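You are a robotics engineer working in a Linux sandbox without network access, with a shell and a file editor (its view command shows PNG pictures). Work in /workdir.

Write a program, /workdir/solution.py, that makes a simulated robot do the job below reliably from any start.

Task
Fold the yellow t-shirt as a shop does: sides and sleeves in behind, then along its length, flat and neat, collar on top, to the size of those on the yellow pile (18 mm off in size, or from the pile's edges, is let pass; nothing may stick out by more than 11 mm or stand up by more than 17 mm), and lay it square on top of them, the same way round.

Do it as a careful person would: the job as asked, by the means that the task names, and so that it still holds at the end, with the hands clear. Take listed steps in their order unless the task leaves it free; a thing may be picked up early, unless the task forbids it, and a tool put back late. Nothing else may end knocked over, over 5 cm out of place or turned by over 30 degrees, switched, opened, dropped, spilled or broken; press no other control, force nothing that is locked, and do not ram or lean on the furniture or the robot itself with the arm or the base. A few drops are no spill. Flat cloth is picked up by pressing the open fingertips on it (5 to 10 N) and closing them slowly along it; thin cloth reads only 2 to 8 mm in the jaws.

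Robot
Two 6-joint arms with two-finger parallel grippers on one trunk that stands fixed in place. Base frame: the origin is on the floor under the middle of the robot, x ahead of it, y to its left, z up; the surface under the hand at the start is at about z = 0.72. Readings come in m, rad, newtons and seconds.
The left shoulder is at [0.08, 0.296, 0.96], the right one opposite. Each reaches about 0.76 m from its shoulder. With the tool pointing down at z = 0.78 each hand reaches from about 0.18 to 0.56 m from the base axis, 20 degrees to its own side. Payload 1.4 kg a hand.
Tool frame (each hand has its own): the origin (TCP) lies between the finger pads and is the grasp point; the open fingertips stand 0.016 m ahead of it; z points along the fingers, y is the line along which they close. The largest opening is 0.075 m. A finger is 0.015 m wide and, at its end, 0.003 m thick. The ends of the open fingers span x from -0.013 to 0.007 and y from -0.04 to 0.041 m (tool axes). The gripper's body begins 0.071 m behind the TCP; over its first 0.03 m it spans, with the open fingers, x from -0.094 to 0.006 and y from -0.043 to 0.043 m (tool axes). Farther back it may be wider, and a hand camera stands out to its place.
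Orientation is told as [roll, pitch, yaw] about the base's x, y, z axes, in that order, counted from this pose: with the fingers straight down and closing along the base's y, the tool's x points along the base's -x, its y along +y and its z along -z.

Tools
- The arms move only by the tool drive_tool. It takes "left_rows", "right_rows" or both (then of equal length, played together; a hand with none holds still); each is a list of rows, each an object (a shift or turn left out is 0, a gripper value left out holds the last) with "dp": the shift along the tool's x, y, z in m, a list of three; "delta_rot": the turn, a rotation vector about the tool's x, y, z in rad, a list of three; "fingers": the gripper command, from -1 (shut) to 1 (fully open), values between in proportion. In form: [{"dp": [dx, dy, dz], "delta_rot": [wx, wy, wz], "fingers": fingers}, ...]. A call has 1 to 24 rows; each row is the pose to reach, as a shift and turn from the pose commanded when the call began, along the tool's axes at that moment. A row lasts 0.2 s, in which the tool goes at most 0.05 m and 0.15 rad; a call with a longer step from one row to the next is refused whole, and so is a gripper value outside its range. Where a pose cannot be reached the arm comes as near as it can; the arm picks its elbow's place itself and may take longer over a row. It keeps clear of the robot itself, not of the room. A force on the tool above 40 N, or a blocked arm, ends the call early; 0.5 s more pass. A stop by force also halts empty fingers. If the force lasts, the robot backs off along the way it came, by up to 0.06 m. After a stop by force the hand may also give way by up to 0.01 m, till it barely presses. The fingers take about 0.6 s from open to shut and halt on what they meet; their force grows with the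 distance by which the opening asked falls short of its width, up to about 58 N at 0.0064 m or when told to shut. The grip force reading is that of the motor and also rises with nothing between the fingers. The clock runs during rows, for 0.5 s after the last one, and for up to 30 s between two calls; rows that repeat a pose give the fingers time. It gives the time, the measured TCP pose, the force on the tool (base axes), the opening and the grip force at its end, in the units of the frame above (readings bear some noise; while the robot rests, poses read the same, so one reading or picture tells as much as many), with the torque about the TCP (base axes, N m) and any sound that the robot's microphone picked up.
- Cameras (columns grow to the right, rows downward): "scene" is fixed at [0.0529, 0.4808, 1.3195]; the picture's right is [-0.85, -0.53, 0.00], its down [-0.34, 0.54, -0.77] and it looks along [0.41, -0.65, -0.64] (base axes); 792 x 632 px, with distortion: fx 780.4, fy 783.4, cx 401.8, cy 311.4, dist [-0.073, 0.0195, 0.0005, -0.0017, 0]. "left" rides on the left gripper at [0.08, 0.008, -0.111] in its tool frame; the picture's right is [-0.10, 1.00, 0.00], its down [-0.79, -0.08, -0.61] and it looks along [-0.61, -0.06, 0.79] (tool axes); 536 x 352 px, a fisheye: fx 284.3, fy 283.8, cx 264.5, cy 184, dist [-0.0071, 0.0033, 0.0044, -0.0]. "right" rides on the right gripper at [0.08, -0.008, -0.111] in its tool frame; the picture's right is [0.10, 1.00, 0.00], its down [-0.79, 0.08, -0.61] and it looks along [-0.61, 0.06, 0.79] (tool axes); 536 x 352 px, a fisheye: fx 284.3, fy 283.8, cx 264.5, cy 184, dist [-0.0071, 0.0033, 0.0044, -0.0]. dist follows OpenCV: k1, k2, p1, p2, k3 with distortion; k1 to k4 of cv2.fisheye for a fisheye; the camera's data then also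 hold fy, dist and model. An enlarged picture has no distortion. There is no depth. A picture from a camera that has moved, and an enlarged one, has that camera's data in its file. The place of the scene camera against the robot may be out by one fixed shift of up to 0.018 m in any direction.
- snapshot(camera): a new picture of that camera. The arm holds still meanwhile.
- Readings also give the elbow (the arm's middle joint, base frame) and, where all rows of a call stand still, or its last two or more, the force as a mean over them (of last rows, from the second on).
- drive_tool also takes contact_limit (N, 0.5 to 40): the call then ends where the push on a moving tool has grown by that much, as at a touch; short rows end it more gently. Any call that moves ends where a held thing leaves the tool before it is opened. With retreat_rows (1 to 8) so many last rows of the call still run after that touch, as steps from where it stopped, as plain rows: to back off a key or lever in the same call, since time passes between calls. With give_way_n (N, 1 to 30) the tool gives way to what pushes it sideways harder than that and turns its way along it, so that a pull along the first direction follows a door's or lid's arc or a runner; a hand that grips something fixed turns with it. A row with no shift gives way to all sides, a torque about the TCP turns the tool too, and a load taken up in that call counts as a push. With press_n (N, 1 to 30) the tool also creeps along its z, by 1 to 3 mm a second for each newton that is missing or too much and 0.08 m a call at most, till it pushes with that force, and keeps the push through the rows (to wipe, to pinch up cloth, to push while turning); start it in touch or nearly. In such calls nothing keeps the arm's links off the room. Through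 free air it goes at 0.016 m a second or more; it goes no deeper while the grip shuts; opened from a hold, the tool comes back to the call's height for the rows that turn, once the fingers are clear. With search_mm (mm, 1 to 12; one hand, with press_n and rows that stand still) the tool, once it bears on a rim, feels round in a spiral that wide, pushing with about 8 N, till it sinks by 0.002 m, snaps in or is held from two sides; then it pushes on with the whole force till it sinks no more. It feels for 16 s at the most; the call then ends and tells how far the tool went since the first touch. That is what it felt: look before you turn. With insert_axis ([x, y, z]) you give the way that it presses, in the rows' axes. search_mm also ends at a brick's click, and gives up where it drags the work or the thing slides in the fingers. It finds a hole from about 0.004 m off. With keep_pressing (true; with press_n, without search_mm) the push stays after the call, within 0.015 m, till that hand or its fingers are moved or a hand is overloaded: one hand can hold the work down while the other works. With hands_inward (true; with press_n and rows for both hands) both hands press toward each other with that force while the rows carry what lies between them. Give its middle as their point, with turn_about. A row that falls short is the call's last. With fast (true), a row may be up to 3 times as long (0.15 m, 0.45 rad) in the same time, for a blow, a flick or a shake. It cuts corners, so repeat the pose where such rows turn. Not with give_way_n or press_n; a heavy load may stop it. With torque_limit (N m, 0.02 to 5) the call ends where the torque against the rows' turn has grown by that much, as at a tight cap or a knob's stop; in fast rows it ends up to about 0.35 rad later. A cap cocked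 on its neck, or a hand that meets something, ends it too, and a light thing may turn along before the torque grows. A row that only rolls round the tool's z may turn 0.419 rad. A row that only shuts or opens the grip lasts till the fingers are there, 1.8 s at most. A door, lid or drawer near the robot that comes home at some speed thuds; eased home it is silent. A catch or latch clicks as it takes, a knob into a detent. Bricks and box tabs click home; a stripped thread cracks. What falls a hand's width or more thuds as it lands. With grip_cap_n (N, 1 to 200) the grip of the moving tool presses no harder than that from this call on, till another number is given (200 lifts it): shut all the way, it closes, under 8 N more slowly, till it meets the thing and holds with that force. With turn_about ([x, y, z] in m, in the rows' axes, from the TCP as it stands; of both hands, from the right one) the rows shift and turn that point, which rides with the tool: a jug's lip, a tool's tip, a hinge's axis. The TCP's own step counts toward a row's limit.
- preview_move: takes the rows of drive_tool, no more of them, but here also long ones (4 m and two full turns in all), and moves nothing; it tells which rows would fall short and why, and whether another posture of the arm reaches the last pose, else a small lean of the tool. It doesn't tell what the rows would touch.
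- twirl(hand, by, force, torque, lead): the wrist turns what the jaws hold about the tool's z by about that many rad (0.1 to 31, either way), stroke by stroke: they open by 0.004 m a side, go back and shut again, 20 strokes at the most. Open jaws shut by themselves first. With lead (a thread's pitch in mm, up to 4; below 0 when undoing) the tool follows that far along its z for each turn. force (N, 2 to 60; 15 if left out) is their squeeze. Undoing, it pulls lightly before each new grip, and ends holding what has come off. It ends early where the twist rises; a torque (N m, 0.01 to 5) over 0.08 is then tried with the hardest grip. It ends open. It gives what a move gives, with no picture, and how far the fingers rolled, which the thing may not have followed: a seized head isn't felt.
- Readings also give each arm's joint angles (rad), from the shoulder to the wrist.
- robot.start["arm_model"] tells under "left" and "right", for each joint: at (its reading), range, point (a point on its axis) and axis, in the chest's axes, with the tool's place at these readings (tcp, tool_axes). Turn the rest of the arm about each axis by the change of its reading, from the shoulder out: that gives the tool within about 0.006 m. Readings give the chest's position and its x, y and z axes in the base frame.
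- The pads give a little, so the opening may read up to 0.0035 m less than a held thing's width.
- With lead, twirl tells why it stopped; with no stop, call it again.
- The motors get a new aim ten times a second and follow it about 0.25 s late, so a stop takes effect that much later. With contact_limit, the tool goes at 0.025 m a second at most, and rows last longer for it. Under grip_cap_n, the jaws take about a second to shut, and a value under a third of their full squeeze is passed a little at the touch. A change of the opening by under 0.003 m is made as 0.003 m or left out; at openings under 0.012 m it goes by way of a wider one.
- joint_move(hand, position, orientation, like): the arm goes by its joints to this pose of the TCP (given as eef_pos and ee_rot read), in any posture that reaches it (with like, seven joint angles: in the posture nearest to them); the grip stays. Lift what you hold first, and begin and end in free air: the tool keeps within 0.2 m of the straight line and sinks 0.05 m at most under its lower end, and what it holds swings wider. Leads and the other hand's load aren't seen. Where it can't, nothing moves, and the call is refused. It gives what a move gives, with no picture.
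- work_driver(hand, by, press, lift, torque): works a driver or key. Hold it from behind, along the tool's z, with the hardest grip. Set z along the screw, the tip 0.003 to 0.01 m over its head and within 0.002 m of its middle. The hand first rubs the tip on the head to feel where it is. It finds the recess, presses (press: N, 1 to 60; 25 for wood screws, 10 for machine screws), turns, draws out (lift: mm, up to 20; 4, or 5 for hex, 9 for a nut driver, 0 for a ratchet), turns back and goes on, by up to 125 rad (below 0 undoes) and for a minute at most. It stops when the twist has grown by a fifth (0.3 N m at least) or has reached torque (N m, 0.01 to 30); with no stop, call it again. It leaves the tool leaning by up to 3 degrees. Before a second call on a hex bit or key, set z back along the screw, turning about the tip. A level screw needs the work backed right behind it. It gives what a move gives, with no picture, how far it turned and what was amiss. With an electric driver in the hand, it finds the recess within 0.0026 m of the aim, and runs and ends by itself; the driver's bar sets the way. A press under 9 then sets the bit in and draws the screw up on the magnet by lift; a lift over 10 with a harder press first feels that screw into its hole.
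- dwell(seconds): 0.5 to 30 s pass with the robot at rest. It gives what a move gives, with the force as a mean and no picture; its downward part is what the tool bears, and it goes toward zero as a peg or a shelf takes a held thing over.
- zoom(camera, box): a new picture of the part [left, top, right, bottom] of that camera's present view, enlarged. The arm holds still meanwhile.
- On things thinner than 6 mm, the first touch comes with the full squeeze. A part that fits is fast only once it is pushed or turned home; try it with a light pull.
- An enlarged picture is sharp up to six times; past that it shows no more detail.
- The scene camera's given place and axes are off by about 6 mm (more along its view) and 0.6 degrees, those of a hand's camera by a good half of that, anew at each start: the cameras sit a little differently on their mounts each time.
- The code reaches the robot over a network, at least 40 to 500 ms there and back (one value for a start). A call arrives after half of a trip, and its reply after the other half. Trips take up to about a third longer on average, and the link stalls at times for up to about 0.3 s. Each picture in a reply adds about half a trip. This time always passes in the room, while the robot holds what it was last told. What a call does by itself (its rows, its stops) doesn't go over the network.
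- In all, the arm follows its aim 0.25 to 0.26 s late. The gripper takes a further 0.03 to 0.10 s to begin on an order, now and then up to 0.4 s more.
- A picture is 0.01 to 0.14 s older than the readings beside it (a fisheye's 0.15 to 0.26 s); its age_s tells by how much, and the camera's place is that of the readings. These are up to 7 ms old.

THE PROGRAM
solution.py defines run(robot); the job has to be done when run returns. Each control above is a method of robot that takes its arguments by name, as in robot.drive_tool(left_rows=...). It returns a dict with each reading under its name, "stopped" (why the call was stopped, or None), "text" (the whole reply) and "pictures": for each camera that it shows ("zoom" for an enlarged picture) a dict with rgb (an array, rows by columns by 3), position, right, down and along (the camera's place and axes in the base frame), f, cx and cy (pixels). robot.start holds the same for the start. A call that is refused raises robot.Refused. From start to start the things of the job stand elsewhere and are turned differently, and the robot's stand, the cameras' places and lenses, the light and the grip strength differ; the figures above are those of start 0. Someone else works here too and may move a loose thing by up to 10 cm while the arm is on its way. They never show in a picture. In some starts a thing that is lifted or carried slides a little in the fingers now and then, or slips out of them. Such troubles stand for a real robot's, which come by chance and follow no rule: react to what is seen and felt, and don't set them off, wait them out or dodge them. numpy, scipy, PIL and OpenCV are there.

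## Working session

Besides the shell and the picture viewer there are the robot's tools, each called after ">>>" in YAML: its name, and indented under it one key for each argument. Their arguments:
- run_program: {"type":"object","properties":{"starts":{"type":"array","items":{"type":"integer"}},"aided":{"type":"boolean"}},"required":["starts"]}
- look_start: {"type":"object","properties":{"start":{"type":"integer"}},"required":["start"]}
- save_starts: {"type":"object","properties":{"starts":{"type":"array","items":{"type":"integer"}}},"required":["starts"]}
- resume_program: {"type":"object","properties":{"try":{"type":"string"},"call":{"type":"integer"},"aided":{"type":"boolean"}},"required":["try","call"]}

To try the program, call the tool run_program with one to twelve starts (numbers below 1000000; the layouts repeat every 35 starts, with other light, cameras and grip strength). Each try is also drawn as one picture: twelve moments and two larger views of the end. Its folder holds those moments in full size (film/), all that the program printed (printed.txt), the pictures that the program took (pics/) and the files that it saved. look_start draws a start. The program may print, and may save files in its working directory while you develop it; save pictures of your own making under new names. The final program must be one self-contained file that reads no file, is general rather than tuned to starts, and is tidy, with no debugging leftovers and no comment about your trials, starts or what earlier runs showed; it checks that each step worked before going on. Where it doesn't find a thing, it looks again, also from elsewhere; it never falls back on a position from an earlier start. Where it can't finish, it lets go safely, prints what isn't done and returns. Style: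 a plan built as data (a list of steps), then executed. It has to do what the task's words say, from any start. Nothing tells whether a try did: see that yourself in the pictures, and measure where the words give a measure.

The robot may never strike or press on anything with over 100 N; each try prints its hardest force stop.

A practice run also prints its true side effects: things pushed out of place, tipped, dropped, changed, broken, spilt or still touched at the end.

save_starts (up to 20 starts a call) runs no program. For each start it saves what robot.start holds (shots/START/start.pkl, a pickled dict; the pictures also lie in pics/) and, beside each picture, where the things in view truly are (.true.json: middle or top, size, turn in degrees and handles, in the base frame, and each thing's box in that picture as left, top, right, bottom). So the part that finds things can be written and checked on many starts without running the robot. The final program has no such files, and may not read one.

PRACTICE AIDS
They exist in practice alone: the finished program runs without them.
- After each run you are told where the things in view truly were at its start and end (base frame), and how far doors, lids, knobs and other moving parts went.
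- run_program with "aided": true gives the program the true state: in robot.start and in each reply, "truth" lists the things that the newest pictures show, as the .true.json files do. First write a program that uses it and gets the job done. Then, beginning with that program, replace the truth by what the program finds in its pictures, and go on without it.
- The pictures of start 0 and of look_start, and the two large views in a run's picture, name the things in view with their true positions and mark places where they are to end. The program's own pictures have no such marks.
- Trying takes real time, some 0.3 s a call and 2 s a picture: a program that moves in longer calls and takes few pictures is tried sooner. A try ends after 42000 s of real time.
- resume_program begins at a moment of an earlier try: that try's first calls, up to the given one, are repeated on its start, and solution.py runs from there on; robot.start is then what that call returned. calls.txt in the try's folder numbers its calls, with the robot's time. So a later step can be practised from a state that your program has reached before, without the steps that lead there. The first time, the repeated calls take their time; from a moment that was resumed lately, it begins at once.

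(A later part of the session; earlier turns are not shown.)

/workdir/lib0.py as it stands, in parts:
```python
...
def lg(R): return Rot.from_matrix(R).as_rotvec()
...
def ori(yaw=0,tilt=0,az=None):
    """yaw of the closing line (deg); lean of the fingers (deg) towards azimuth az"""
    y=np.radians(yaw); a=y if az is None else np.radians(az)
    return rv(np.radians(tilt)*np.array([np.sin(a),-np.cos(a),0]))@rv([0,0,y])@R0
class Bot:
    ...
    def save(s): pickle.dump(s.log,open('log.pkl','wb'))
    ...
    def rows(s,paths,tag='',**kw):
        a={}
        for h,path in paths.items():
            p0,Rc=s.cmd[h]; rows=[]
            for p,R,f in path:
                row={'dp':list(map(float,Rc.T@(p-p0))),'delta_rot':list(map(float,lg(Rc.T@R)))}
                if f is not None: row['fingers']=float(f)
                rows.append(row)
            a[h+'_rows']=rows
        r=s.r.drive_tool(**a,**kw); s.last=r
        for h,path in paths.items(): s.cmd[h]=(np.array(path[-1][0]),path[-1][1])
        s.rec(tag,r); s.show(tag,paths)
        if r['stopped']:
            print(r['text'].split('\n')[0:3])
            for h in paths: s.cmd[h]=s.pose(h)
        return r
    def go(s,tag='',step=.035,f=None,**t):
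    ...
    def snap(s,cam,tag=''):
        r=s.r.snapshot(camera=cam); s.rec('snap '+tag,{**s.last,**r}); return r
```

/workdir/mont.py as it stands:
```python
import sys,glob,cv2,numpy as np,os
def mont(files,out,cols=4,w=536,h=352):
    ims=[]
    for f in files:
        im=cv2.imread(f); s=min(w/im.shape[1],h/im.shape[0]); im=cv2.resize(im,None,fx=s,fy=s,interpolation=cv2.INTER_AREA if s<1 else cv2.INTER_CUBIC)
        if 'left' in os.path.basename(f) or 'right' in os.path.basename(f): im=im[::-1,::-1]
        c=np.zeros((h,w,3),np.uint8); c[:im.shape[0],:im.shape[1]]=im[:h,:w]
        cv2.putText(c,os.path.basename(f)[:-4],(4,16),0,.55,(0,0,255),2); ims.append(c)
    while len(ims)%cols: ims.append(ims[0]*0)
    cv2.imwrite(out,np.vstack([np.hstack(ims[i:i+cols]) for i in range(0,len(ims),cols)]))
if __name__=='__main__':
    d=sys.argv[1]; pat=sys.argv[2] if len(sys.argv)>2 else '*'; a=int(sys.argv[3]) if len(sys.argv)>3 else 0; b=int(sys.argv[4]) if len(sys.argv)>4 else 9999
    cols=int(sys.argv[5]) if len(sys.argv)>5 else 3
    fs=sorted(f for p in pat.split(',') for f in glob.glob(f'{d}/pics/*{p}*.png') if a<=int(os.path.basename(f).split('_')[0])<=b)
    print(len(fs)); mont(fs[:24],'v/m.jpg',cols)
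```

View /workdir/v/m.jpg

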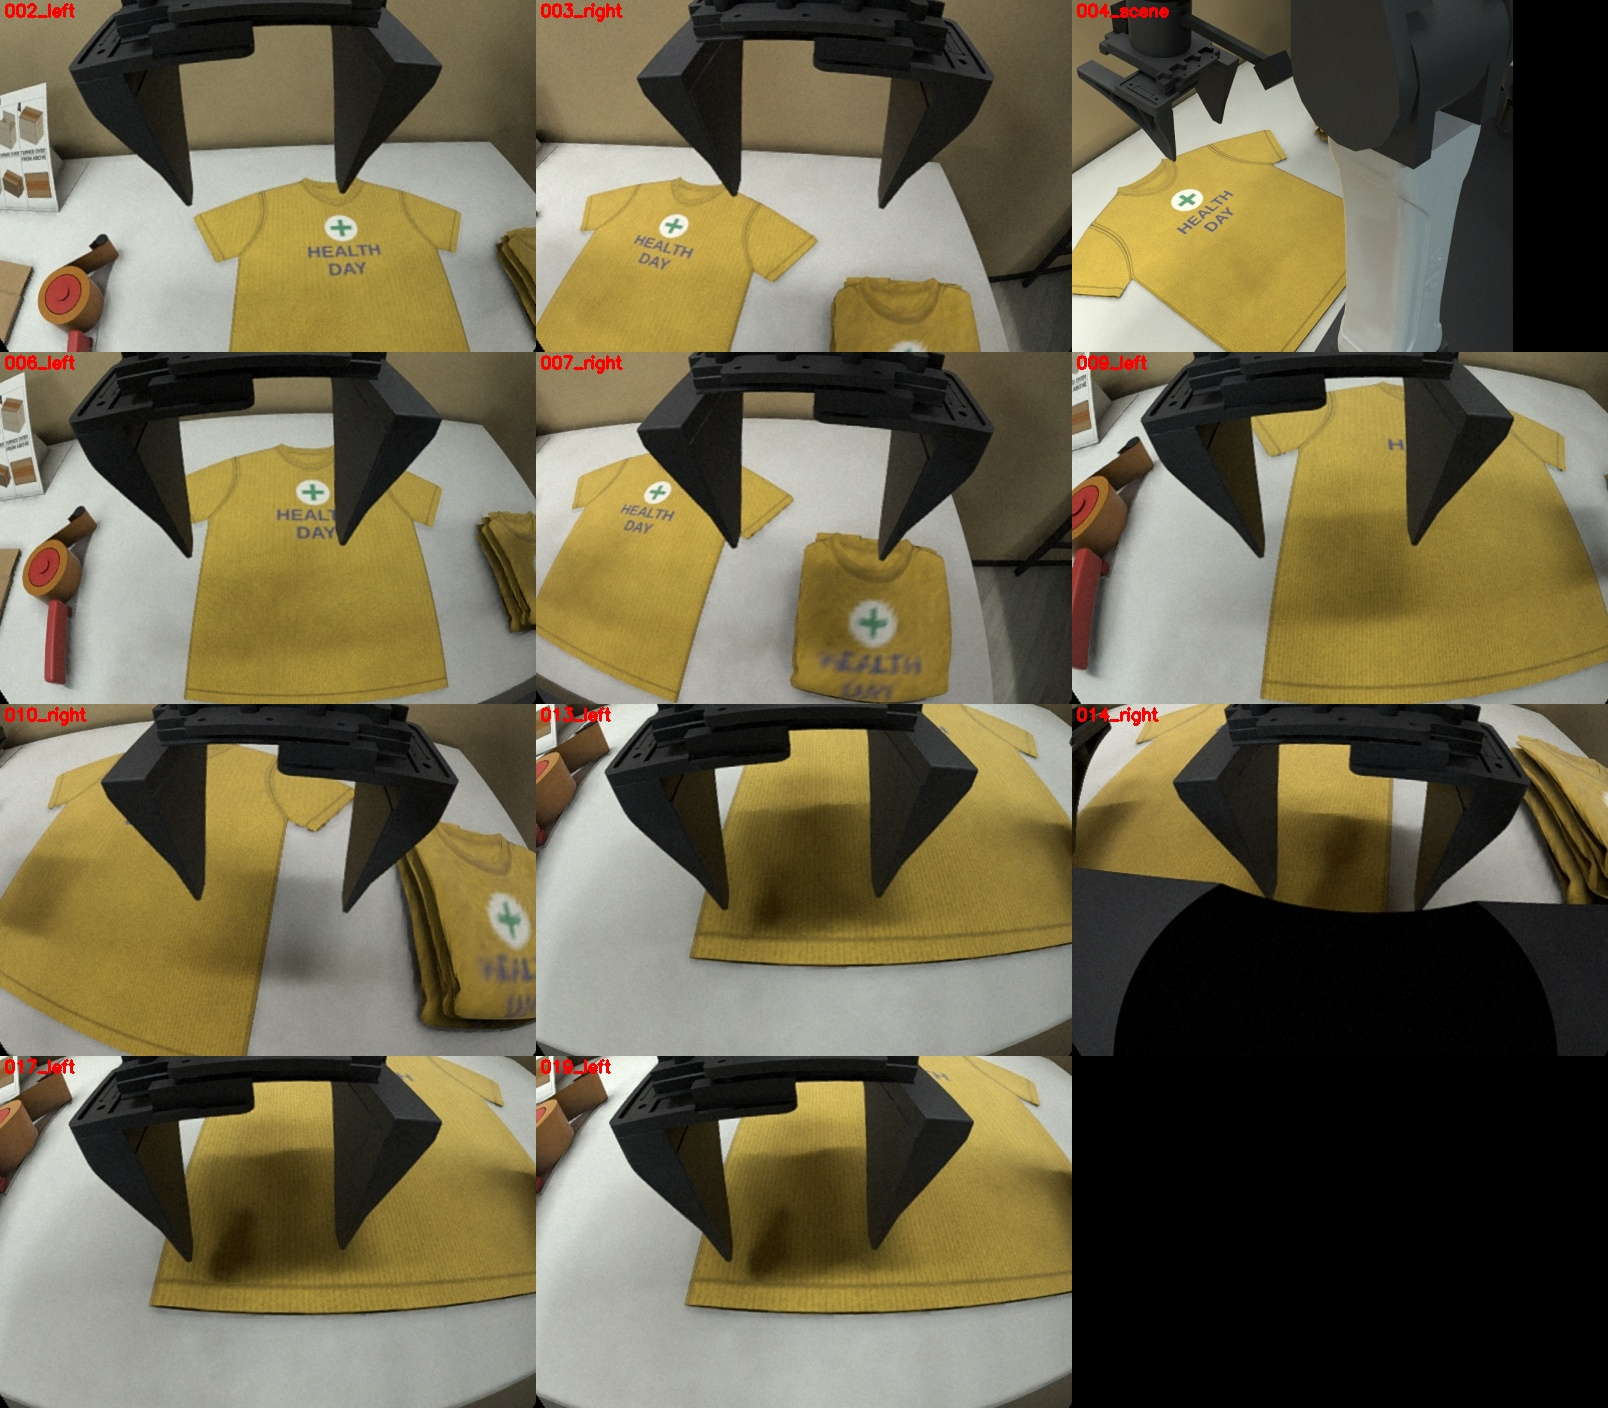

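```bash
cd /workdir; python3 -c "
import pickle,numpy as np
for s in range(35):
    d=pickle.load(open(f'shots/{s}/start.pkl','rb'));p=d['pictures']['scene']; print(s,p['position'],p['along'],p['f'],p['rgb'].shape,d['pictures']['left']['f'],d['pictures']['left']['rgb'].shape,d['left_eef_pos'],d['right_eef_pos'])
"
python3 - <<'E'
s=open('/workdir/lib0.py').read()
s=s.replace("""        if r['stopped']:
            print(r['text'].split('\\n')[0:3])
""","""        for l in r['text'].split('\\n'):
            if l.split(':')[0] not in r: print('    >>',l)
        if r['stopped'] or 'out of reach' in r['text']:
""")
open('/workdir/lib0.py','w').write(s)
E
cat > e2.py <<'E'
def prev(b,h,p,R):
    p0,Rc=b.cmd[h]
    r=b.r.preview_move(**{h+'_rows':[{'dp':list(map(float,Rc.T@(np.array(p)-p0))),'delta_rot':list(map(float,lg(Rc.T@R)))}]})
    return r
def run(robot):
    b=Bot(robot)
    b.go('v1',left=([.35,.2,.9],ori(0,0)),right=([.35,-.3,.9],ori(0,0)))
    r=prev(b,'left',[.3,.2,.736],ori()); print(r)
    r=prev(b,'left',[.15,.2,.736],ori()); print(r)
    for y in [.0,.1,.2,.3,.4]:
      for nm,R in [('y0',ori()),('back20',ori(0,-20)),('y90',ori(90)),('y-90',ori(-90))]:
        r=prev(b,'left',[.1,y,.736],R); print(y,nm,r['text'][:400].replace('\n',' | '))
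    print('real',time.time()-b.t0)
    b.go('v4',left=([.30,.19,.76],ori(0,0)),right=([.30,-.1,.80],ori(70,10)))
    b.snap('left');b.snap('right')
    r=b.go('down',left=([.30,.19,.73],ori(0,0)),contact_limit=4)
    r=b.rows({'left':[(*b.cmd['left'],1)]*5},'press',press_n=7); print(r['text'])
    b.snap('left')
    r=b.rows({'left':[(*b.cmd['left'],f) for f in np.linspace(.9,-1,12)]},'close',press_n=7); print(r['text'])
    b.snap('left');b.snap('right')
    p,R=b.cmd['left']
    b.go('lift',left=(p+[0,0,.05],R));b.snap('left');b.snap('right');b.snap('scene')
    b.go('lift',left=(p+[0.03,-.03,.15],R));b.snap('left');b.snap('right');b.snap('scene')
    b.go('lift',left=(p+[0.1,-.05,.25],R));b.snap('left');b.snap('right');b.snap('scene')
    b.go('fold',left=(p+[0.2,-.1,.05],R));b.snap('left');b.snap('right');b.snap('scene')
    b.go('open',left=(p+[0.2,-.1,.05],R),f=1)
    b.go('up',left=([.3,.15,1.0],ori(0,0)),right=([.3,-.15,1.0],ori(0,0)))
    b.snap('left');b.snap('right');b.snap('scene')
    b.save()
E
cat lib0.py e2.py > solution.py
```

```text
0 [0.0529 0.4808 1.3195] [ 0.408  -0.6494 -0.6417] 780.4 (632, 792, 3) 284.3 (352, 536, 3) [0.3703, 0.2326, 0.9326] [0.3183, -0.1013, 0.9328]
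1 [ 0.3734 -0.5169  1.3154] [-0.1008  0.7714 -0.6283] 780.4 (632, 792, 3) 284.3 (352, 536, 3) [0.3713, 0.1365, 0.9323] [0.2753, -0.1886, 1.0258]
2 [0.1748 0.4482 1.3328] [ 0.2125 -0.7355 -0.6433] 780.4 (632, 792, 3) 284.3 (352, 536, 3) [0.2527, 0.1052, 1.0127] [0.3538, -0.1755, 0.9326]
3 [0.2983 0.4008 1.2886] [ 0.0902 -0.8043 -0.5873] 780.4 (632, 792, 3) 284.3 (352, 536, 3) [0.2682, 0.05, 0.9733] [0.3372, -0.2624, 0.9711]
4 [0.2968 0.5715 1.2496] [ 0.0144 -0.8513 -0.5244] 780.4 (632, 792, 3) 284.3 (352, 536, 3) [0.2935, 0.1591, 0.9959] [0.2582, -0.0877, 1.0158]
5 [ 0.6908 -0.1322  1.3844] [-0.6068  0.2197 -0.7639] 780.4 (632, 792, 3) 284.3 (352, 536, 3) [0.373, 0.1925, 0.9589] [0.3703, -0.1374, 0.9327]
6 [0.223  0.4935 1.3544] [ 0.1307 -0.7117 -0.6902] 780.4 (632, 792, 3) 284.3 (352, 536, 3) [0.282, 0.1783, 1.0144] [0.3223, -0.0891, 0.9326]
7 [ 0.2976 -0.4697  1.2327] [ 0.0872  0.8802 -0.4665] 780.4 (632, 792, 3) 284.3 (352, 536, 3) [0.344, 0.1961, 0.9323] [0.2718, -0.0292, 0.973]
8 [ 0.1771 -0.502   1.2136] [ 0.2746  0.8667 -0.4165] 780.4 (632, 792, 3) 284.3 (352, 536, 3) [0.3619, 0.1595, 0.9326] [0.2618, -0.0767, 0.9976]
9 [ 0.2039 -0.388   1.2923] [ 0.2639  0.776  -0.5729] 780.4 (632, 792, 3) 284.3 (352, 536, 3) [0.3665, 0.2469, 0.9324] [0.2671, -0.0569, 0.9733]
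10 [ 0.2195 -0.6575  1.2278] [ 0.1345  0.8949 -0.4254] 780.4 (632, 792, 3) 284.3 (352, 536, 3) [0.3244, 0.0768, 0.9328] [0.3906, -0.2483, 0.9328]
11 [0.7002 0.0144 1.4223] [-0.5855 -0.0104 -0.8106] 780.4 (632, 792, 3) 284.3 (352, 536, 3) [0.3679, 0.1395, 0.933] [0.2541, -0.0993, 1.0156]
12 [0.3567 0.3487 1.3965] [-5.000e-04 -6.416e-01 -7.671e-01] 780.4 (632, 792, 3) 284.3 (352, 536, 3) [0.2671, 0.0605, 0.9736] [0.353, -0.1765, 0.9322]
13 [ 0.7125 -0.1585  1.4172] [-0.5888  0.1468 -0.7948] 780.4 (632, 792, 3) 284.3 (352, 536, 3) [0.327, 0.0702, 0.9322] [0.3513, -0.2909, 0.9631]
14 [ 0.3987 -0.5021  1.2151] [-0.1479  0.8473 -0.5101] 780.4 (632, 792, 3) 284.3 (352, 536, 3) [0.3557, 0.1725, 0.9541] [0.3282, -0.0631, 0.9325]
15 [0.4459 0.3174 1.3733] [-0.0066 -0.6734 -0.7393] 780.4 (632, 792, 3) 284.3 (352, 536, 3) [0.2723, 0.0219, 0.9327] [0.3427, -0.2476, 0.9323]
16 [0.4978 0.573  1.2902] [-0.2675 -0.7492 -0.6059] 780.4 (632, 792, 3) 284.3 (352, 536, 3) [0.2961, 0.2629, 0.9533] [0.3217, -0.0856, 0.9326]
17 [0.4052 0.4952 1.3063] [-0.1404 -0.7503 -0.646 ] 780.4 (632, 792, 3) 284.3 (352, 536, 3) [0.306, 0.135, 1.0031] [0.2963, -0.1544, 1.0096]
18 [0.391  0.4402 1.3622] [-0.1201 -0.6692 -0.7333] 780.4 (632, 792, 3) 284.3 (352, 536, 3) [0.307, 0.1308, 0.9835] [0.3556, -0.172, 0.9606]
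19 [ 0.6996 -0.1986  1.3732] [-0.6483  0.1732 -0.7414] 780.4 (632, 792, 3) 284.3 (352, 536, 3) [0.3114, 0.1222, 0.9982] [0.2798, -0.1814, 1.0246]
20 [0.7151 0.0734 1.4106] [-0.598  -0.1178 -0.7928] 785.9 (632, 792, 3) 284.3 (352, 536, 3) [0.3177, 0.1048, 0.9561] [0.3131, -0.1174, 0.9583]
21 [0.133  0.5537 1.2601] [ 0.26   -0.7796 -0.5697] 780.4 (632, 792, 3) 284.3 (352, 536, 3) [0.2775, 0.1854, 1.0084] [0.317, -0.1046, 0.9327]
22 [ 0.5221 -0.5029  1.2194] [-0.3212  0.7994 -0.5078] 780.4 (632, 792, 3) 284.3 (352, 536, 3) [0.3581, 0.167, 0.9327] [0.3177, -0.1049, 0.985]
23 [ 0.7065 -0.0961  1.4145] [-0.5823  0.1693 -0.7952] 780.4 (632, 792, 3) 284.3 (352, 536, 3) [0.3468, 0.1878, 0.9554] [0.3711, -0.1346, 0.9328]
24 [ 0.3535 -0.3927  1.3424] [-0.0795  0.7332 -0.6754] 780.4 (632, 792, 3) 284.3 (352, 536, 3) [0.3392, 0.2068, 0.932] [0.2648, -0.0661, 0.9865]
25 [ 0.7001 -0.1195  1.407 ] [-0.5913  0.1911 -0.7835] 780.4 (632, 792, 3) 284.3 (352, 536, 3) [0.2551, 0.0966, 1.0074] [0.3105, -0.1236, 0.9611]
26 [ 0.7061 -0.1406  1.376 ] [-0.5557  0.3589 -0.7499] 780.4 (632, 792, 3) 284.3 (352, 536, 3) [0.3353, 0.2809, 0.992] [0.3275, -0.0665, 0.9324]
27 [ 0.7057 -0.1516  1.4053] [-0.5811  0.2386 -0.7781] 780.4 (632, 792, 3) 284.3 (352, 536, 3) [0.3058, 0.1353, 0.9829] [0.3667, -0.1457, 0.9327]
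28 [ 0.5519 -0.4966  1.2432] [-0.3531  0.7712 -0.5297] 780.4 (632, 792, 3) 284.3 (352, 536, 3) [0.3011, 0.1459, 0.9948] [0.3121, -0.1179, 0.9697]
29 [0.6173 0.4027 1.3521] [-0.4368 -0.515  -0.7376] 780.4 (632, 792, 3) 284.3 (352, 536, 3) [0.3349, 0.211, 0.956] [0.2627, -0.0698, 0.9995]
30 [0.7449 0.0531 1.3929] [-0.6114 -0.1537 -0.7762] 780.4 (632, 792, 3) 284.3 (352, 536, 3) [0.261, 0.0829, 1.0081] [0.3437, -0.1938, 0.9324]
31 [0.6475 0.4077 1.3897] [-0.3965 -0.533  -0.7475] 780.4 (632, 792, 3) 284.3 (352, 536, 3) [0.3851, 0.2431, 0.9324] [0.3254, -0.0739, 0.9326]
32 [ 0.57   -0.3386  1.3844] [-0.3809  0.5038 -0.7753] 780.4 (632, 792, 3) 284.3 (352, 536, 3) [0.3025, 0.1428, 1.0036] [0.3025, -0.1407, 1.0108]
33 [0.6436 0.3269 1.4093] [-0.4131 -0.4441 -0.795 ] 780.4 (632, 792, 3) 284.3 (352, 536, 3) [0.3414, 0.2016, 0.9322] [0.3227, -0.0851, 0.9324]
34 [0.1016 0.5395 1.2856] [ 0.3502 -0.7588 -0.5492] 780.4 (632, 792, 3) 284.3 (352, 536, 3) [0.3401, 0.1978, 0.9329] [0.2671, -0.0573, 1.0073]
```

>>> run_program:
  starts: [11]
  aided: true

```text
start 11: the program ran to its end; ended at 32 s after 53 calls; force stops 0; side effects: none; picture: runs/005_start11/film.png
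truly, at the start (base frame, m): yellow t-shirt middle [0.467, 0.023, 0.722], its own corners (two of the hem, then the upper outer ends) [[0.238, 0.243, 0.722], [0.183, -0.118, 0.723], [0.551, -0.267, 0.723], [0.633, 0.276, 0.723]], the middle of its top edge [0.688, -0.01, 0.722], 100% lying open; red tape gun middle [0.364, 0.464, 0.749], turned 10.0 degrees; folded yellow t-shirt middle [0.359, -0.447, 0.772], turned -91.0 degrees; folded yellow t-shirt middle [0.369, -0.449, 0.751], turned -90.0 degrees
truly, at the end (base frame, m): yellow t-shirt middle [0.496, 0.055, 0.731], its own corners (two of the hem, then the upper outer ends) [[0.448, 0.082, 0.763], [0.277, 0.13, 0.726], [0.503, -0.222, 0.722], [0.54, 0.275, 0.721]], the middle of its top edge [0.655, 0.012, 0.722], 62% lying open; folded yellow t-shirt middle [0.359, -0.447, 0.772], turned -91.0 degrees; folded yellow t-shirt middle [0.369, -0.449, 0.751], turned -90.0 degrees; folded yellow t-shirt middle [0.362, -0.445, 0.73], turned -92.0 degrees; red tape gun middle [0.364, 0.464, 0.749], turned 10.0 degrees
s: [0.3006, -0.0994, 0.8017]
right_ee_rot: [-0.004, -0.173, 1.216]
right_force: [-0.2, -0.5, -0.6]
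right_mean force: [-0.26, -0.45, 0.19]
right_torque: [0.02, -0.03, 0.02]
right_opening: 0.0751
right_grip_force: 0.2
right_joint angles: [0.719, 0.382, 0.0, 2.11, 0.496, 1.492, -0.49]
right_elbow: [0.149, -0.222, 1.2051]
left joints allow a turn about the tool's z of: [2.618, -1.745]
chest position: [-0.0001, 0.0001, 0.96]
chest axes: [[1.0, 0.0, 0.0001], [0.0, 1.0, 0.0001], [-0.0001, -0.0001, 1.0]]
close t=16.8 real=193 stop=None
     left pos [0.2971, 0.1921, 0.7388] err [-1.6  1.5 -1.6] rerr [ 0.5  0.8 -0.1] F [-1.5, 2.2, 10.9] open 0.0029 56.0
clock: 16.8
left_eef_pos: [0.2971, 0.1921, 0.7388]
left_ee_rot: [0.014, 0.014, -0.005]
left_force: [-1.5, 2.2, 10.9]
left_mean force: [-0.09, 1.07, 9.37]
left_torque: [-0.02, -0.05, -0.01]
left_opening: 0.0029
left_grip_force: 56.0
left_joint angles: [0.372, 0.557, 0.0, 2.208, 0.394, 1.578, 0.365]
left_elbow: [0.2079, 0.2419, 1.1839]
right_eef_pos: [0.3006, -0.0994, 0.8017]
right_ee_rot: [-0.004, -0.173, 1.216]
right_force: [0.1, -0.3, 0.6]
right_mean force: [-0.4, -0.14, 0.18]
right_torque: [0.02, -0.02, 0.01]
right_opening: 0.0751
right_grip_force: 0.0
right_joint angles: [0.719, 0.382, 0.0, 2.11, 0.496, 1.492, -0.49]
right_elbow: [0.149, -0.222, 1.2051]
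left joints allow a turn about the tool's z of: [2.618, -1.745]
chest position: [-0.0001, 0.0002, 0.96]
chest axes: [[1.0, 0.0, 0.0001], [0.0, 1.0, 0.0], [-0.0001, 0.0, 1.0]]
lift t=18.4 real=233 stop=None
     left pos [0.3002, 0.1888, 0.7849] err [ 1.5 -1.8 -5.5] rerr [-0.  -0.1  0.1] F [0.6, -0.2, -1.7] open 0.0029 56.4
lift t=20.8 real=284 stop=None
     left pos [0.3326, 0.1607, 0.8866] err [ 3.9  0.1 -3.8] rerr [0.1 0.1 0.2] F [-1.9, 0.3, -1.9] open 0.0029 55.9
lift t=23.2 real=334 stop=None
     left pos [0.401, 0.1426, 0.9854] err [ 2.3  2.  -5. ] rerr [ 0.1 -0.   0.3] F [-4.0, 1.6, -1.4] open 0.0029 55.9
fold t=26.3 real=399 stop=None
     left pos [0.4923, 0.0935, 0.7829] err [-6.4  2.9 -7.5] rerr [0.8 1.8 0.1] F [6.7, -1.8, -0.5] open 0.0029 56.8
open t=28.4 real=446 stop=None
     left pos [0.4971, 0.0906, 0.7866] err [-1.6  0.  -3.8] rerr [ 0.1  0.4 -0. ] F [5.8, -2.5, -0.3] open 0.0751 0.1
up t=31.2 real=486 stop=None
     left pos [0.3006, 0.1509, 0.9907] err [ 0.6  0.9 -9.3] rerr [ 0.2  0.3 -0. ] F [0.8, -0.4, -3.1] open 0.0751 0.0
     right pos [0.3001, -0.1496, 1.0017] err [0.1 0.4 1.7] rerr [-0.1 -0.2 -0.1] F [-2.5, -1.5, -2.6] open 0.0751 0.0
```

```bash
cd /workdir; grep -v -E '^(left|right)_|^chest|^clock' runs/005_start11/printed.txt | cut -c1-600; python3 mont.py runs/005_start11 '*' 24 99 4
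```

```text
v1 t=2.2 real=5 stop=None
     left pos [0.3503, 0.1996, 0.9003] err [ 0.3 -0.4  0.3] rerr [0.1 0.  0.1] F [1.2, -1.2, 1.3] open 0.0751 0.1
     right pos [0.3506, -0.3028, 0.8985] err [ 0.6 -2.8 -1.5] rerr [-0.1 -0.1 -0.2] F [-3.8, 0.6, -0.4] open 0.0751 0.1
{'stopped': None, 'text': 'every row is in reach', 'every row is in reach': '', 'truth': [{'name': 'yellow t-shirt', 'centre': [0.467, 0.023, 0.722], 'corners': [[0.551, -0.267, 0.723], [0.633, 0.276, 0.723], [0.238, 0.243, 0.722], [0.183, -0.118, 0.723]], 'top_z': 0.728, 'own_corners': [[0.238, 0.243, 0.722], [0.183, -0.118, 0.723], [0.551, -0.267, 0.723], [0.633, 0.276, 0.723]], 'lies_open': 1.0, 'neck': [0.688, -0.01, 0.722]}, {'name': 'folded yellow t-shirt', 'centre': [0.359, -0.447, 0.772], 'size': [0.215, 0.244, 0.021], 'yaw': -91.0, 'tilt': 0, 'foot_top_z': [0.761, 0.782]}, {'name': 'f
{'stopped': None, 'text': "left hand would fall short: row 1 (row 1: the arm would meet the robot's body; short by 0.047 m and 0.0 rad; no clear posture reaches the last pose from here; it does with the tool turned by [0.0, 0.524, 0.0] rad about the base axes)", 'left hand would fall short': "row 1 (row 1: the arm would meet the robot's body; short by 0.047 m and 0.0 rad; no clear posture reaches the last pose from here; it does with the tool turned by [0.0, 0.524, 0.0] rad about the base axes)", 'truth': [{'name': 'yellow t-shirt', 'centre': [0.467, 0.023, 0.722], 'corners': [[0.551, -0.267, 
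0.0 y0 left hand would fall short: row 1 (row 1: the arm would meet the robot's body; short by 0.098 m and 0.0 rad; no clear posture reaches the last pose from here)
0.0 back20 left hand would fall short: row 1 (row 1: the arm would meet the robot's body; short by 0.093 m and 0.087 rad; no clear posture reaches the last pose from here)
0.0 y90 left hand would fall short: row 1 (row 1: the arm would meet the robot's body; short by 0.162 m and 0.716 rad; no clear posture reaches the last pose from here)
0.0 y-90 left hand would fall short: row 1 (row 1: the arm would meet the robot's body; short by 0.162 m and 0.716 rad; no clear posture reaches the last pose from here)
0.1 y0 left hand would fall short: row 1 (row 1: the arm would meet the robot's body; short by 0.086 m and 0.0 rad; no clear posture reaches the last pose from here)
0.1 back20 left hand would fall short: row 1 (row 1: the arm would meet the robot's body; short by 0.08 m and 0.087 rad; no clear posture reaches the last pose from here)
0.1 y90 left hand would fall short: row 1 (row 1: the arm would meet the robot's body; short by 0.142 m and 0.716 rad; no clear posture reaches the last pose from here)
0.1 y-90 left hand would fall short: row 1 (row 1: the arm would meet the robot's body; short by 0.142 m and 0.716 rad; no clear posture reaches the last pose from here)
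0.2 y0 left hand would fall short: row 1 (row 1: the arm would meet the robot's body; short by 0.084 m and 0.0 rad; no clear posture reaches the last pose from here)
0.2 back20 left hand would fall short: row 1 (row 1: the arm would meet the robot's body; short by 0.077 m and 0.087 rad; no clear posture reaches the last pose from here)
0.2 y90 left hand would fall short: row 1 (row 1: the arm would meet the robot's body; short by 0.134 m and 0.716 rad; no clear posture reaches the last pose from here)
0.2 y-90 left hand would fall short: row 1 (row 1: the arm would meet the robot's body; short by 0.134 m and 0.716 rad; no clear posture reaches the last pose from here)
0.3 y0 left hand would fall short: row 1 (row 1: the arm would meet the robot's body; short by 0.147 m and 0.0 rad; no clear posture reaches the last pose from here)
0.3 back20 left hand would fall short: row 1 (row 1: the arm would meet the robot's body; short by 0.108 m and 0.122 rad; no clear posture reaches the last pose from here)
0.3 y90 left hand would fall short: row 1 (row 1: the arm would meet the robot's body; short by 0.141 m and 0.716 rad; no clear posture reaches the last pose from here)
0.3 y-90 left hand would fall short: row 1 (row 1: the arm would meet the robot's body; short by 0.141 m and 0.716 rad; no clear posture reaches the last pose from here)
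0.4 y0 left hand would fall short: row 1 (row 1: the arm would meet the robot's body; short by 0.181 m and 0.0 rad; no clear posture reaches the last pose from here)
0.4 back20 left hand would fall short: row 1 (row 1: the arm would meet the robot's body; short by 0.091 m and 0.087 rad; no clear posture reaches the last pose from here)
0.4 y90 left hand would fall short: row 1 (row 1: the arm would meet the robot's body; short by 0.161 m and 0.716 rad; no clear posture reaches the last pose from here)
0.4 y-90 left hand would fall short: row 1 (row 1: the arm would meet the robot's body; short by 0.161 m and 0.716 rad; no clear posture reaches the last pose from here)
real 21.391489505767822
v4 t=9.0 real=27 stop=None
     left pos [0.3009, 0.1911, 0.7615] err [0.9 1.1 1.5] rerr [-0.  -0.1 -0.2] F [-0.1, 0.4, 1.0] open 0.0751 0.0
     right pos [0.3004, -0.0994, 0.8015] err [0.4 0.6 1.5] rerr [-0.1 -0.1 -0.3] F [-1.9, -2.1, 1.1] open 0.0751 0.2
down t=11.5 real=56 stop=stopped in row 1 (left hand): the force on the tool changed by as much as was asked; the commanded pose now lies on the row's line, as far along as the tool got
     left pos [0.2987, 0.1906, 0.7404] err [-1.3  0.6 10.4] rerr [ 0.3 -0.  -0.2] F [1.2, -1.5, 2.2] open 0.0751 0.0
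press t=13.2 real=101 stop=None
     left pos [0.2986, 0.1906, 0.74] err [-0.1  0.  -0.4] rerr [0.1 0.2 0.1] F [0.8, 0.1, 9.8] open 0.0748 0.0
left joints allow a turn about the tool's z of: [2.618, -1.745]
close t=16.8 real=193 stop=None
     left pos [0.2971, 0.1921, 0.7388] err [-1.6  1.5 -1.6] rerr [ 0.5  0.8 -0.1] F [-1.5, 2.2, 10.9] open 0.0029 56.0
left joints allow a turn about the tool's z of: [2.618, -1.745]
lift t=18.4 real=233 stop=None
     left pos [0.3002, 0.1888, 0.7849] err [ 1.5 -1.8 -5.5] rerr [-0.  -0.1  0.1] F [0.6, -0.2, -1.7] open 0.0029 56.4
lift t=20.8 real=284 stop=None
     left pos [0.3326, 0.1607, 0.8866] err [ 3.9  0.1 -3.8] rerr [0.1 0.1 0.2] F [-1.9, 0.3, -1.9] open 0.0029 55.9
lift t=23.2 real=334 stop=None
     left pos [0.401, 0.1426, 0.9854] err [ 2.3  2.  -5. ] rerr [ 0.1 -0.   0.3] F [-4.0, 1.6, -1.4] open 0.0029 55.9
fold t=26.3 real=399 stop=None
     left pos [0.4923, 0.0935, 0.7829] err [-6.4  2.9 -7.5] rerr [0.8 1.8 0.1] F [6.7, -1.8, -0.5] open 0.0029 56.8
open t=28.4 real=446 stop=None
     left pos [0.4971, 0.0906, 0.7866] err [-1.6  0.  -3.8] rerr [ 0.1  0.4 -0. ] F [5.8, -2.5, -0.3] open 0.0751 0.1
up t=31.2 real=486 stop=None
     left pos [0.3006, 0.1509, 0.9907] err [ 0.6  0.9 -9.3] rerr [ 0.2  0.3 -0. ] F [0.8, -0.4, -3.1] open 0.0751 0.0
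     right pos [0.3001, -0.1496, 1.0017] err [0.1 0.4 1.7] rerr [-0.1 -0.2 -0.1] F [-2.5, -1.5, -2.6] open 0.0751 0.0
20
```

View /workdir/v/m.jpg

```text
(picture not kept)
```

```bash
cd /workdir; ls $(python3 -c "import numpy,os;print(os.path.dirname(os.path.dirname(numpy.__file__)))"); python3 -V; cat > cam.py <<'E'
import numpy as np, cv2, pickle, json
from kin import *
def camR(p):
    R=np.array([p['right'],p['down'],p['along']],float).T
    u,_,vt=np.linalg.svd(R); return u@vt
def project(p,X,R=None,t=None):
    R=camR(p) if R is None else R; t=np.array(p['position']) if t is None else t
    c=(np.asarray(X,float)-t)@R; d=p.get('dist',np.zeros(5)); fy=p.get('fy',p['f'])
    if p.get('model')=='fisheye':
        r=np.hypot(c[...,0],c[...,1]); th=np.arctan2(r,c[...,2]); t2=th*th
        s=th*(1+t2*(d[0]+t2*(d[1]+t2*(d[2]+t2*d[3]))))/np.maximum(r,1e-9)
        return np.stack([p['cx']+p['f']*c[...,0]*s,p['cy']+fy*c[...,1]*s],-1)
    z=np.maximum(c[...,2],1e-3); x=c[...,0]/z;y=c[...,1]/z;r2=np.minimum(x*x+y*y,1.5);k=1+r2*(d[0]+r2*(d[1]+r2*d[4]))
    return np.stack([p['cx']+p['f']*(x*k+2*d[2]*x*y+d[3]*(r2+2*x*x)),p['cy']+fy*(y*k+d[2]*(r2+2*y*y)+2*d[3]*x*y)],-1)
def rays(p,uv):
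    uv=np.asarray(uv,float).reshape(-1,1,2); K=np.array([[p['f'],0,p['cx']],[0,p.get('fy',p['f']),p['cy']],[0,0,1]])
    if p.get('model')=='fisheye':
        x=(uv[:,0,0]-p['cx'])/p['f'];y=(uv[:,0,1]-p['cy'])/p['fy'];rd=np.hypot(x,y);th=rd.copy();d=p['dist']
        for i in range(5):
            t2=th*th; th=rd/(1+t2*(d[0]+t2*(d[1]+t2*(d[2]+t2*d[3]))))
        s=np.sin(th)/np.maximum(rd,1e-9); return np.stack([x*s,y*s,np.cos(th)],-1)
    n=cv2.undistortPoints(uv,K,np.array(p.get('dist',np.zeros(5)),float))[:,0]; v=np.c_[n,np.ones(len(n))]; return v/np.linalg.norm(v,axis=1,keepdims=True)
def onplane(p,uv,z,R=None,t=None):
    R=camR(p) if R is None else R; t=np.array(p['position']) if t is None else t
    d=rays(p,uv)@R.T; return t+d*((z-t[2])/d[:,2])[:,None]
def shirt_frame(t):
    c=np.array(t['own_corners'])[:,:2]; o=(c[0]+c[1])/2; u=(c[2]+c[3])/2-o; u/=np.linalg.norm(u); return o,u,np.array([-u[1],u[0]])
def truth(s):
    seen={}
    for c in ['scene','left','right']:
        for t in json.load(open(f'shots/{s}/pics/000_{c}.true.json'))['things']: seen[(t['name'],tuple(t['centre']))]=t
    return list(seen.values())
def rect(p,o,u,v,z=.724,R=None,t=None,res=.001,ur=(-.05,.55),vr=(-.33,.33)):
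    U,V=np.meshgrid(np.arange(ur[1],ur[0],-res),np.arange(vr[1],vr[0],-res),indexing='ij')
    X=np.dstack([o[0]+U*u[0]+V*v[0],o[1]+U*u[1]+V*v[1],U*0+z]); m=project(p,X,R,t).astype(np.float32)
    return cv2.remap(p['rgb'],m[...,0],m[...,1],cv2.INTER_LINEAR)
E
python3 - <<'E'
from cam import *
L=pickle.load(open('runs/004_start0/log.pkl','rb'))
t=[x for x in L[0]['truth'] if 'neck' in x][0]; o,u,v=shirt_frame(t)
ims=[rect(p,o,u,v) for r in L for c,p in r.get('pictures',{}).items()]
sel=[ims[i] for i in (3,4,5,6,7,-3)]
for im in sel:
    for uu,vv in [(0,.1825),(0,-.1825),(.386,.2745),(.386,-.2745),(.483,0)]: cv2.circle(im,(int((.33-vv)*1000),int((.55-uu)*1000)),4,(255,0,0),1)
cv2.imwrite('v/m.jpg',np.vstack([np.hstack(sel[:3]),np.hstack(sel[3:])])[:,:,::-1])
E
```

```text
OpenGL
PIL
__pycache__
absl
absl_py-2.2.2.dist-info
etils
etils-1.12.0.dist-info
fsspec
fsspec-2024.12.0.dist-info
glfw
glfw-2.10.0.dist-info
importlib_resources
importlib_resources-6.4.4.dist-info
mujoco
mujoco-3.10.0.dist-info
mujoco.libs
numpy
numpy-2.3.5.dist-info
numpy.libs
pillow-12.3.0.dist-info
pillow.libs
pyopengl-3.1.10.dist-info
scipy
scipy-1.16.1.dist-info
scipy.libs
typing_extensions-4.15.0.dist-info
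typing_extensions.py
zipp
zipp-3.21.0.dist-info
Python 3.13.15
```

View /workdir/v/m.jpg

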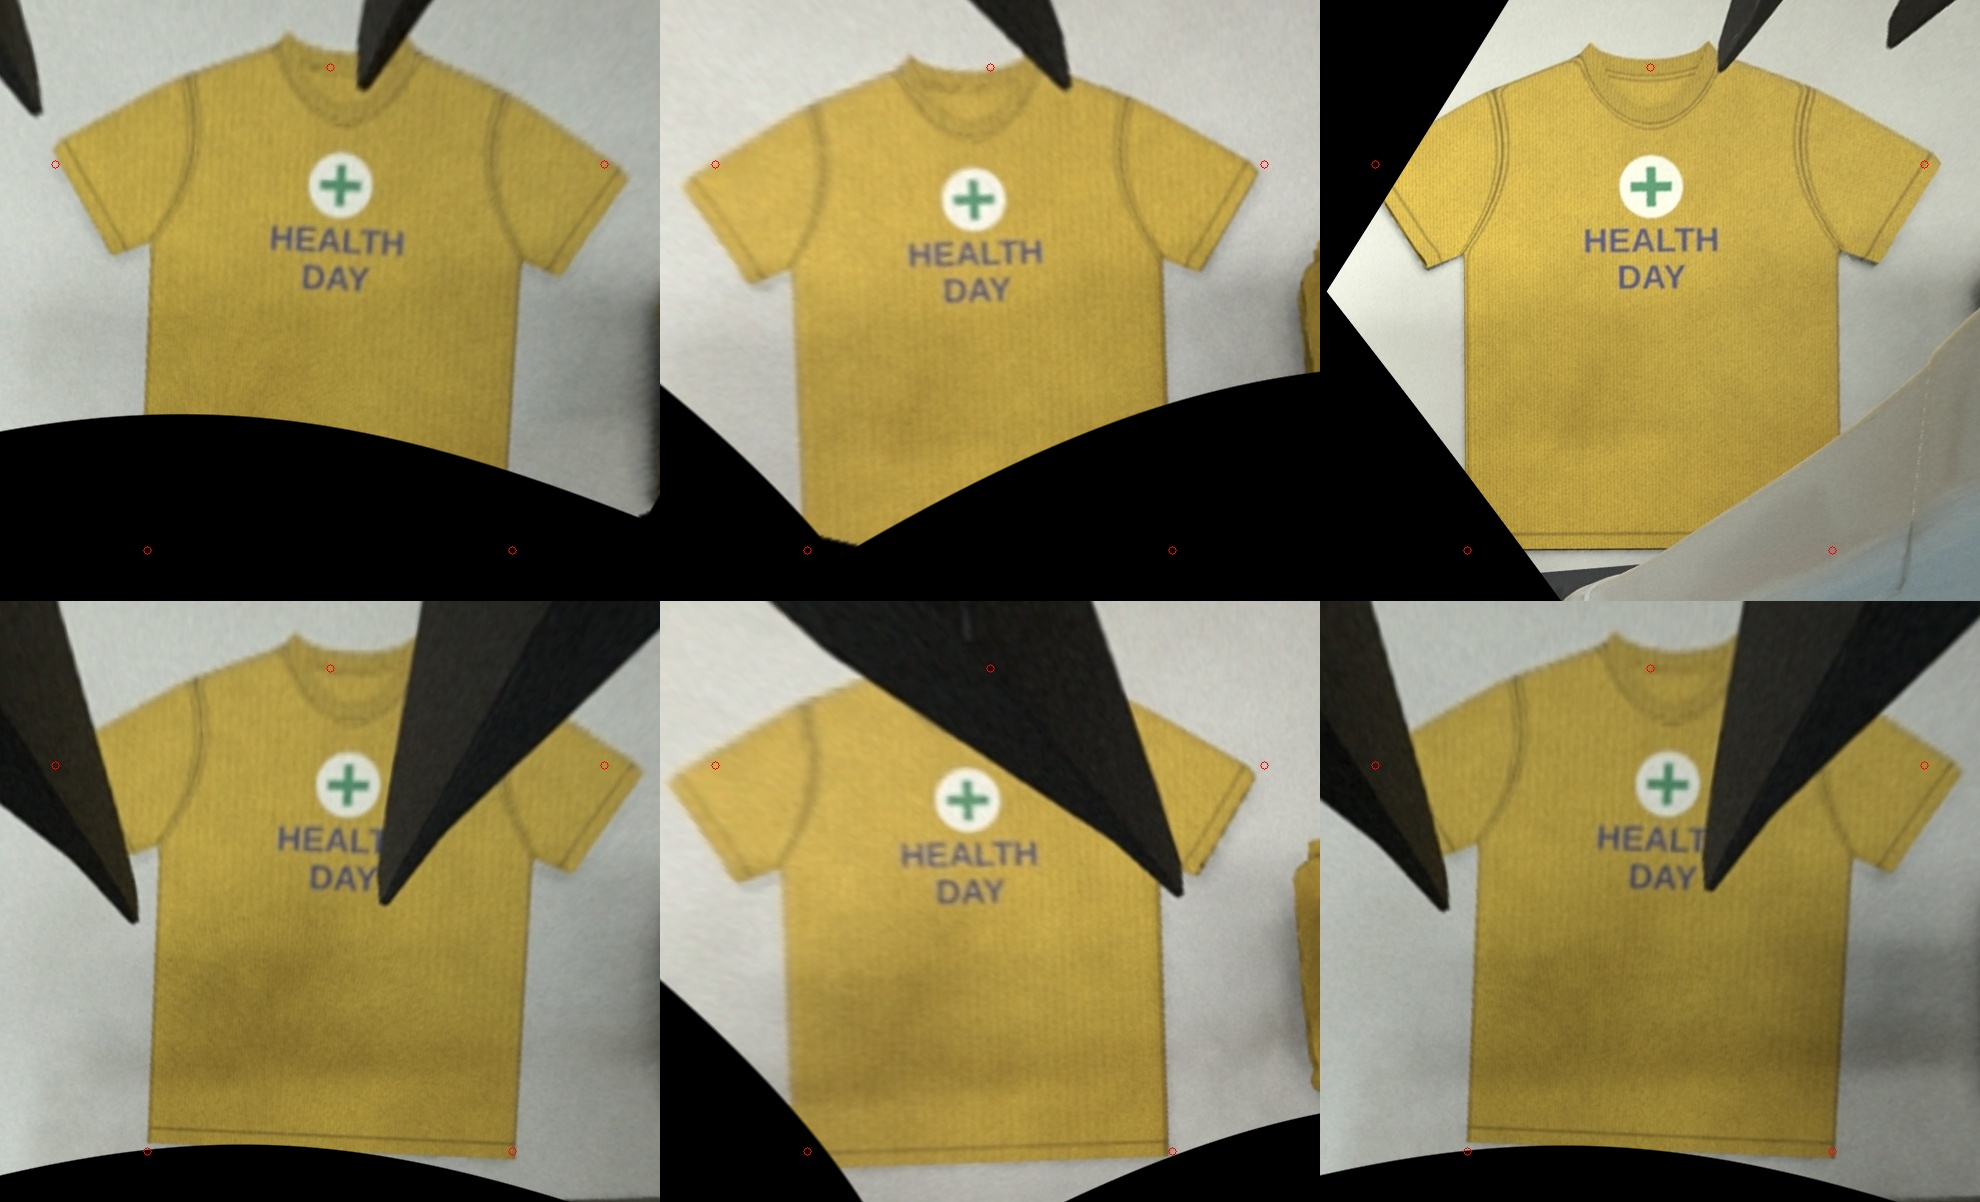

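```bash
cd /workdir; python3 - <<'E'
import cv2,numpy as np
ims=[]
for n in ['034','037','041','045','049']:
    im=cv2.imread(f'runs/005_start11/pics/{n}_left.png')[::-1,::-1][130:352,150:390]
    ims.append(cv2.resize(im,None,fx=2.6,fy=2.6,interpolation=cv2.INTER_CUBIC))
im=cv2.imread('runs/005_start11/pics/047_scene.png')[200:600,250:682]; ims.append(cv2.resize(im,ims[0].shape[1::-1]))
cv2.imwrite('v/m.jpg',np.vstack([np.hstack(ims[:3]),np.hstack(ims[3:])]))
E
python3 -c "import mujoco; print(mujoco.__version__)"
```

```text
3.10.0
```

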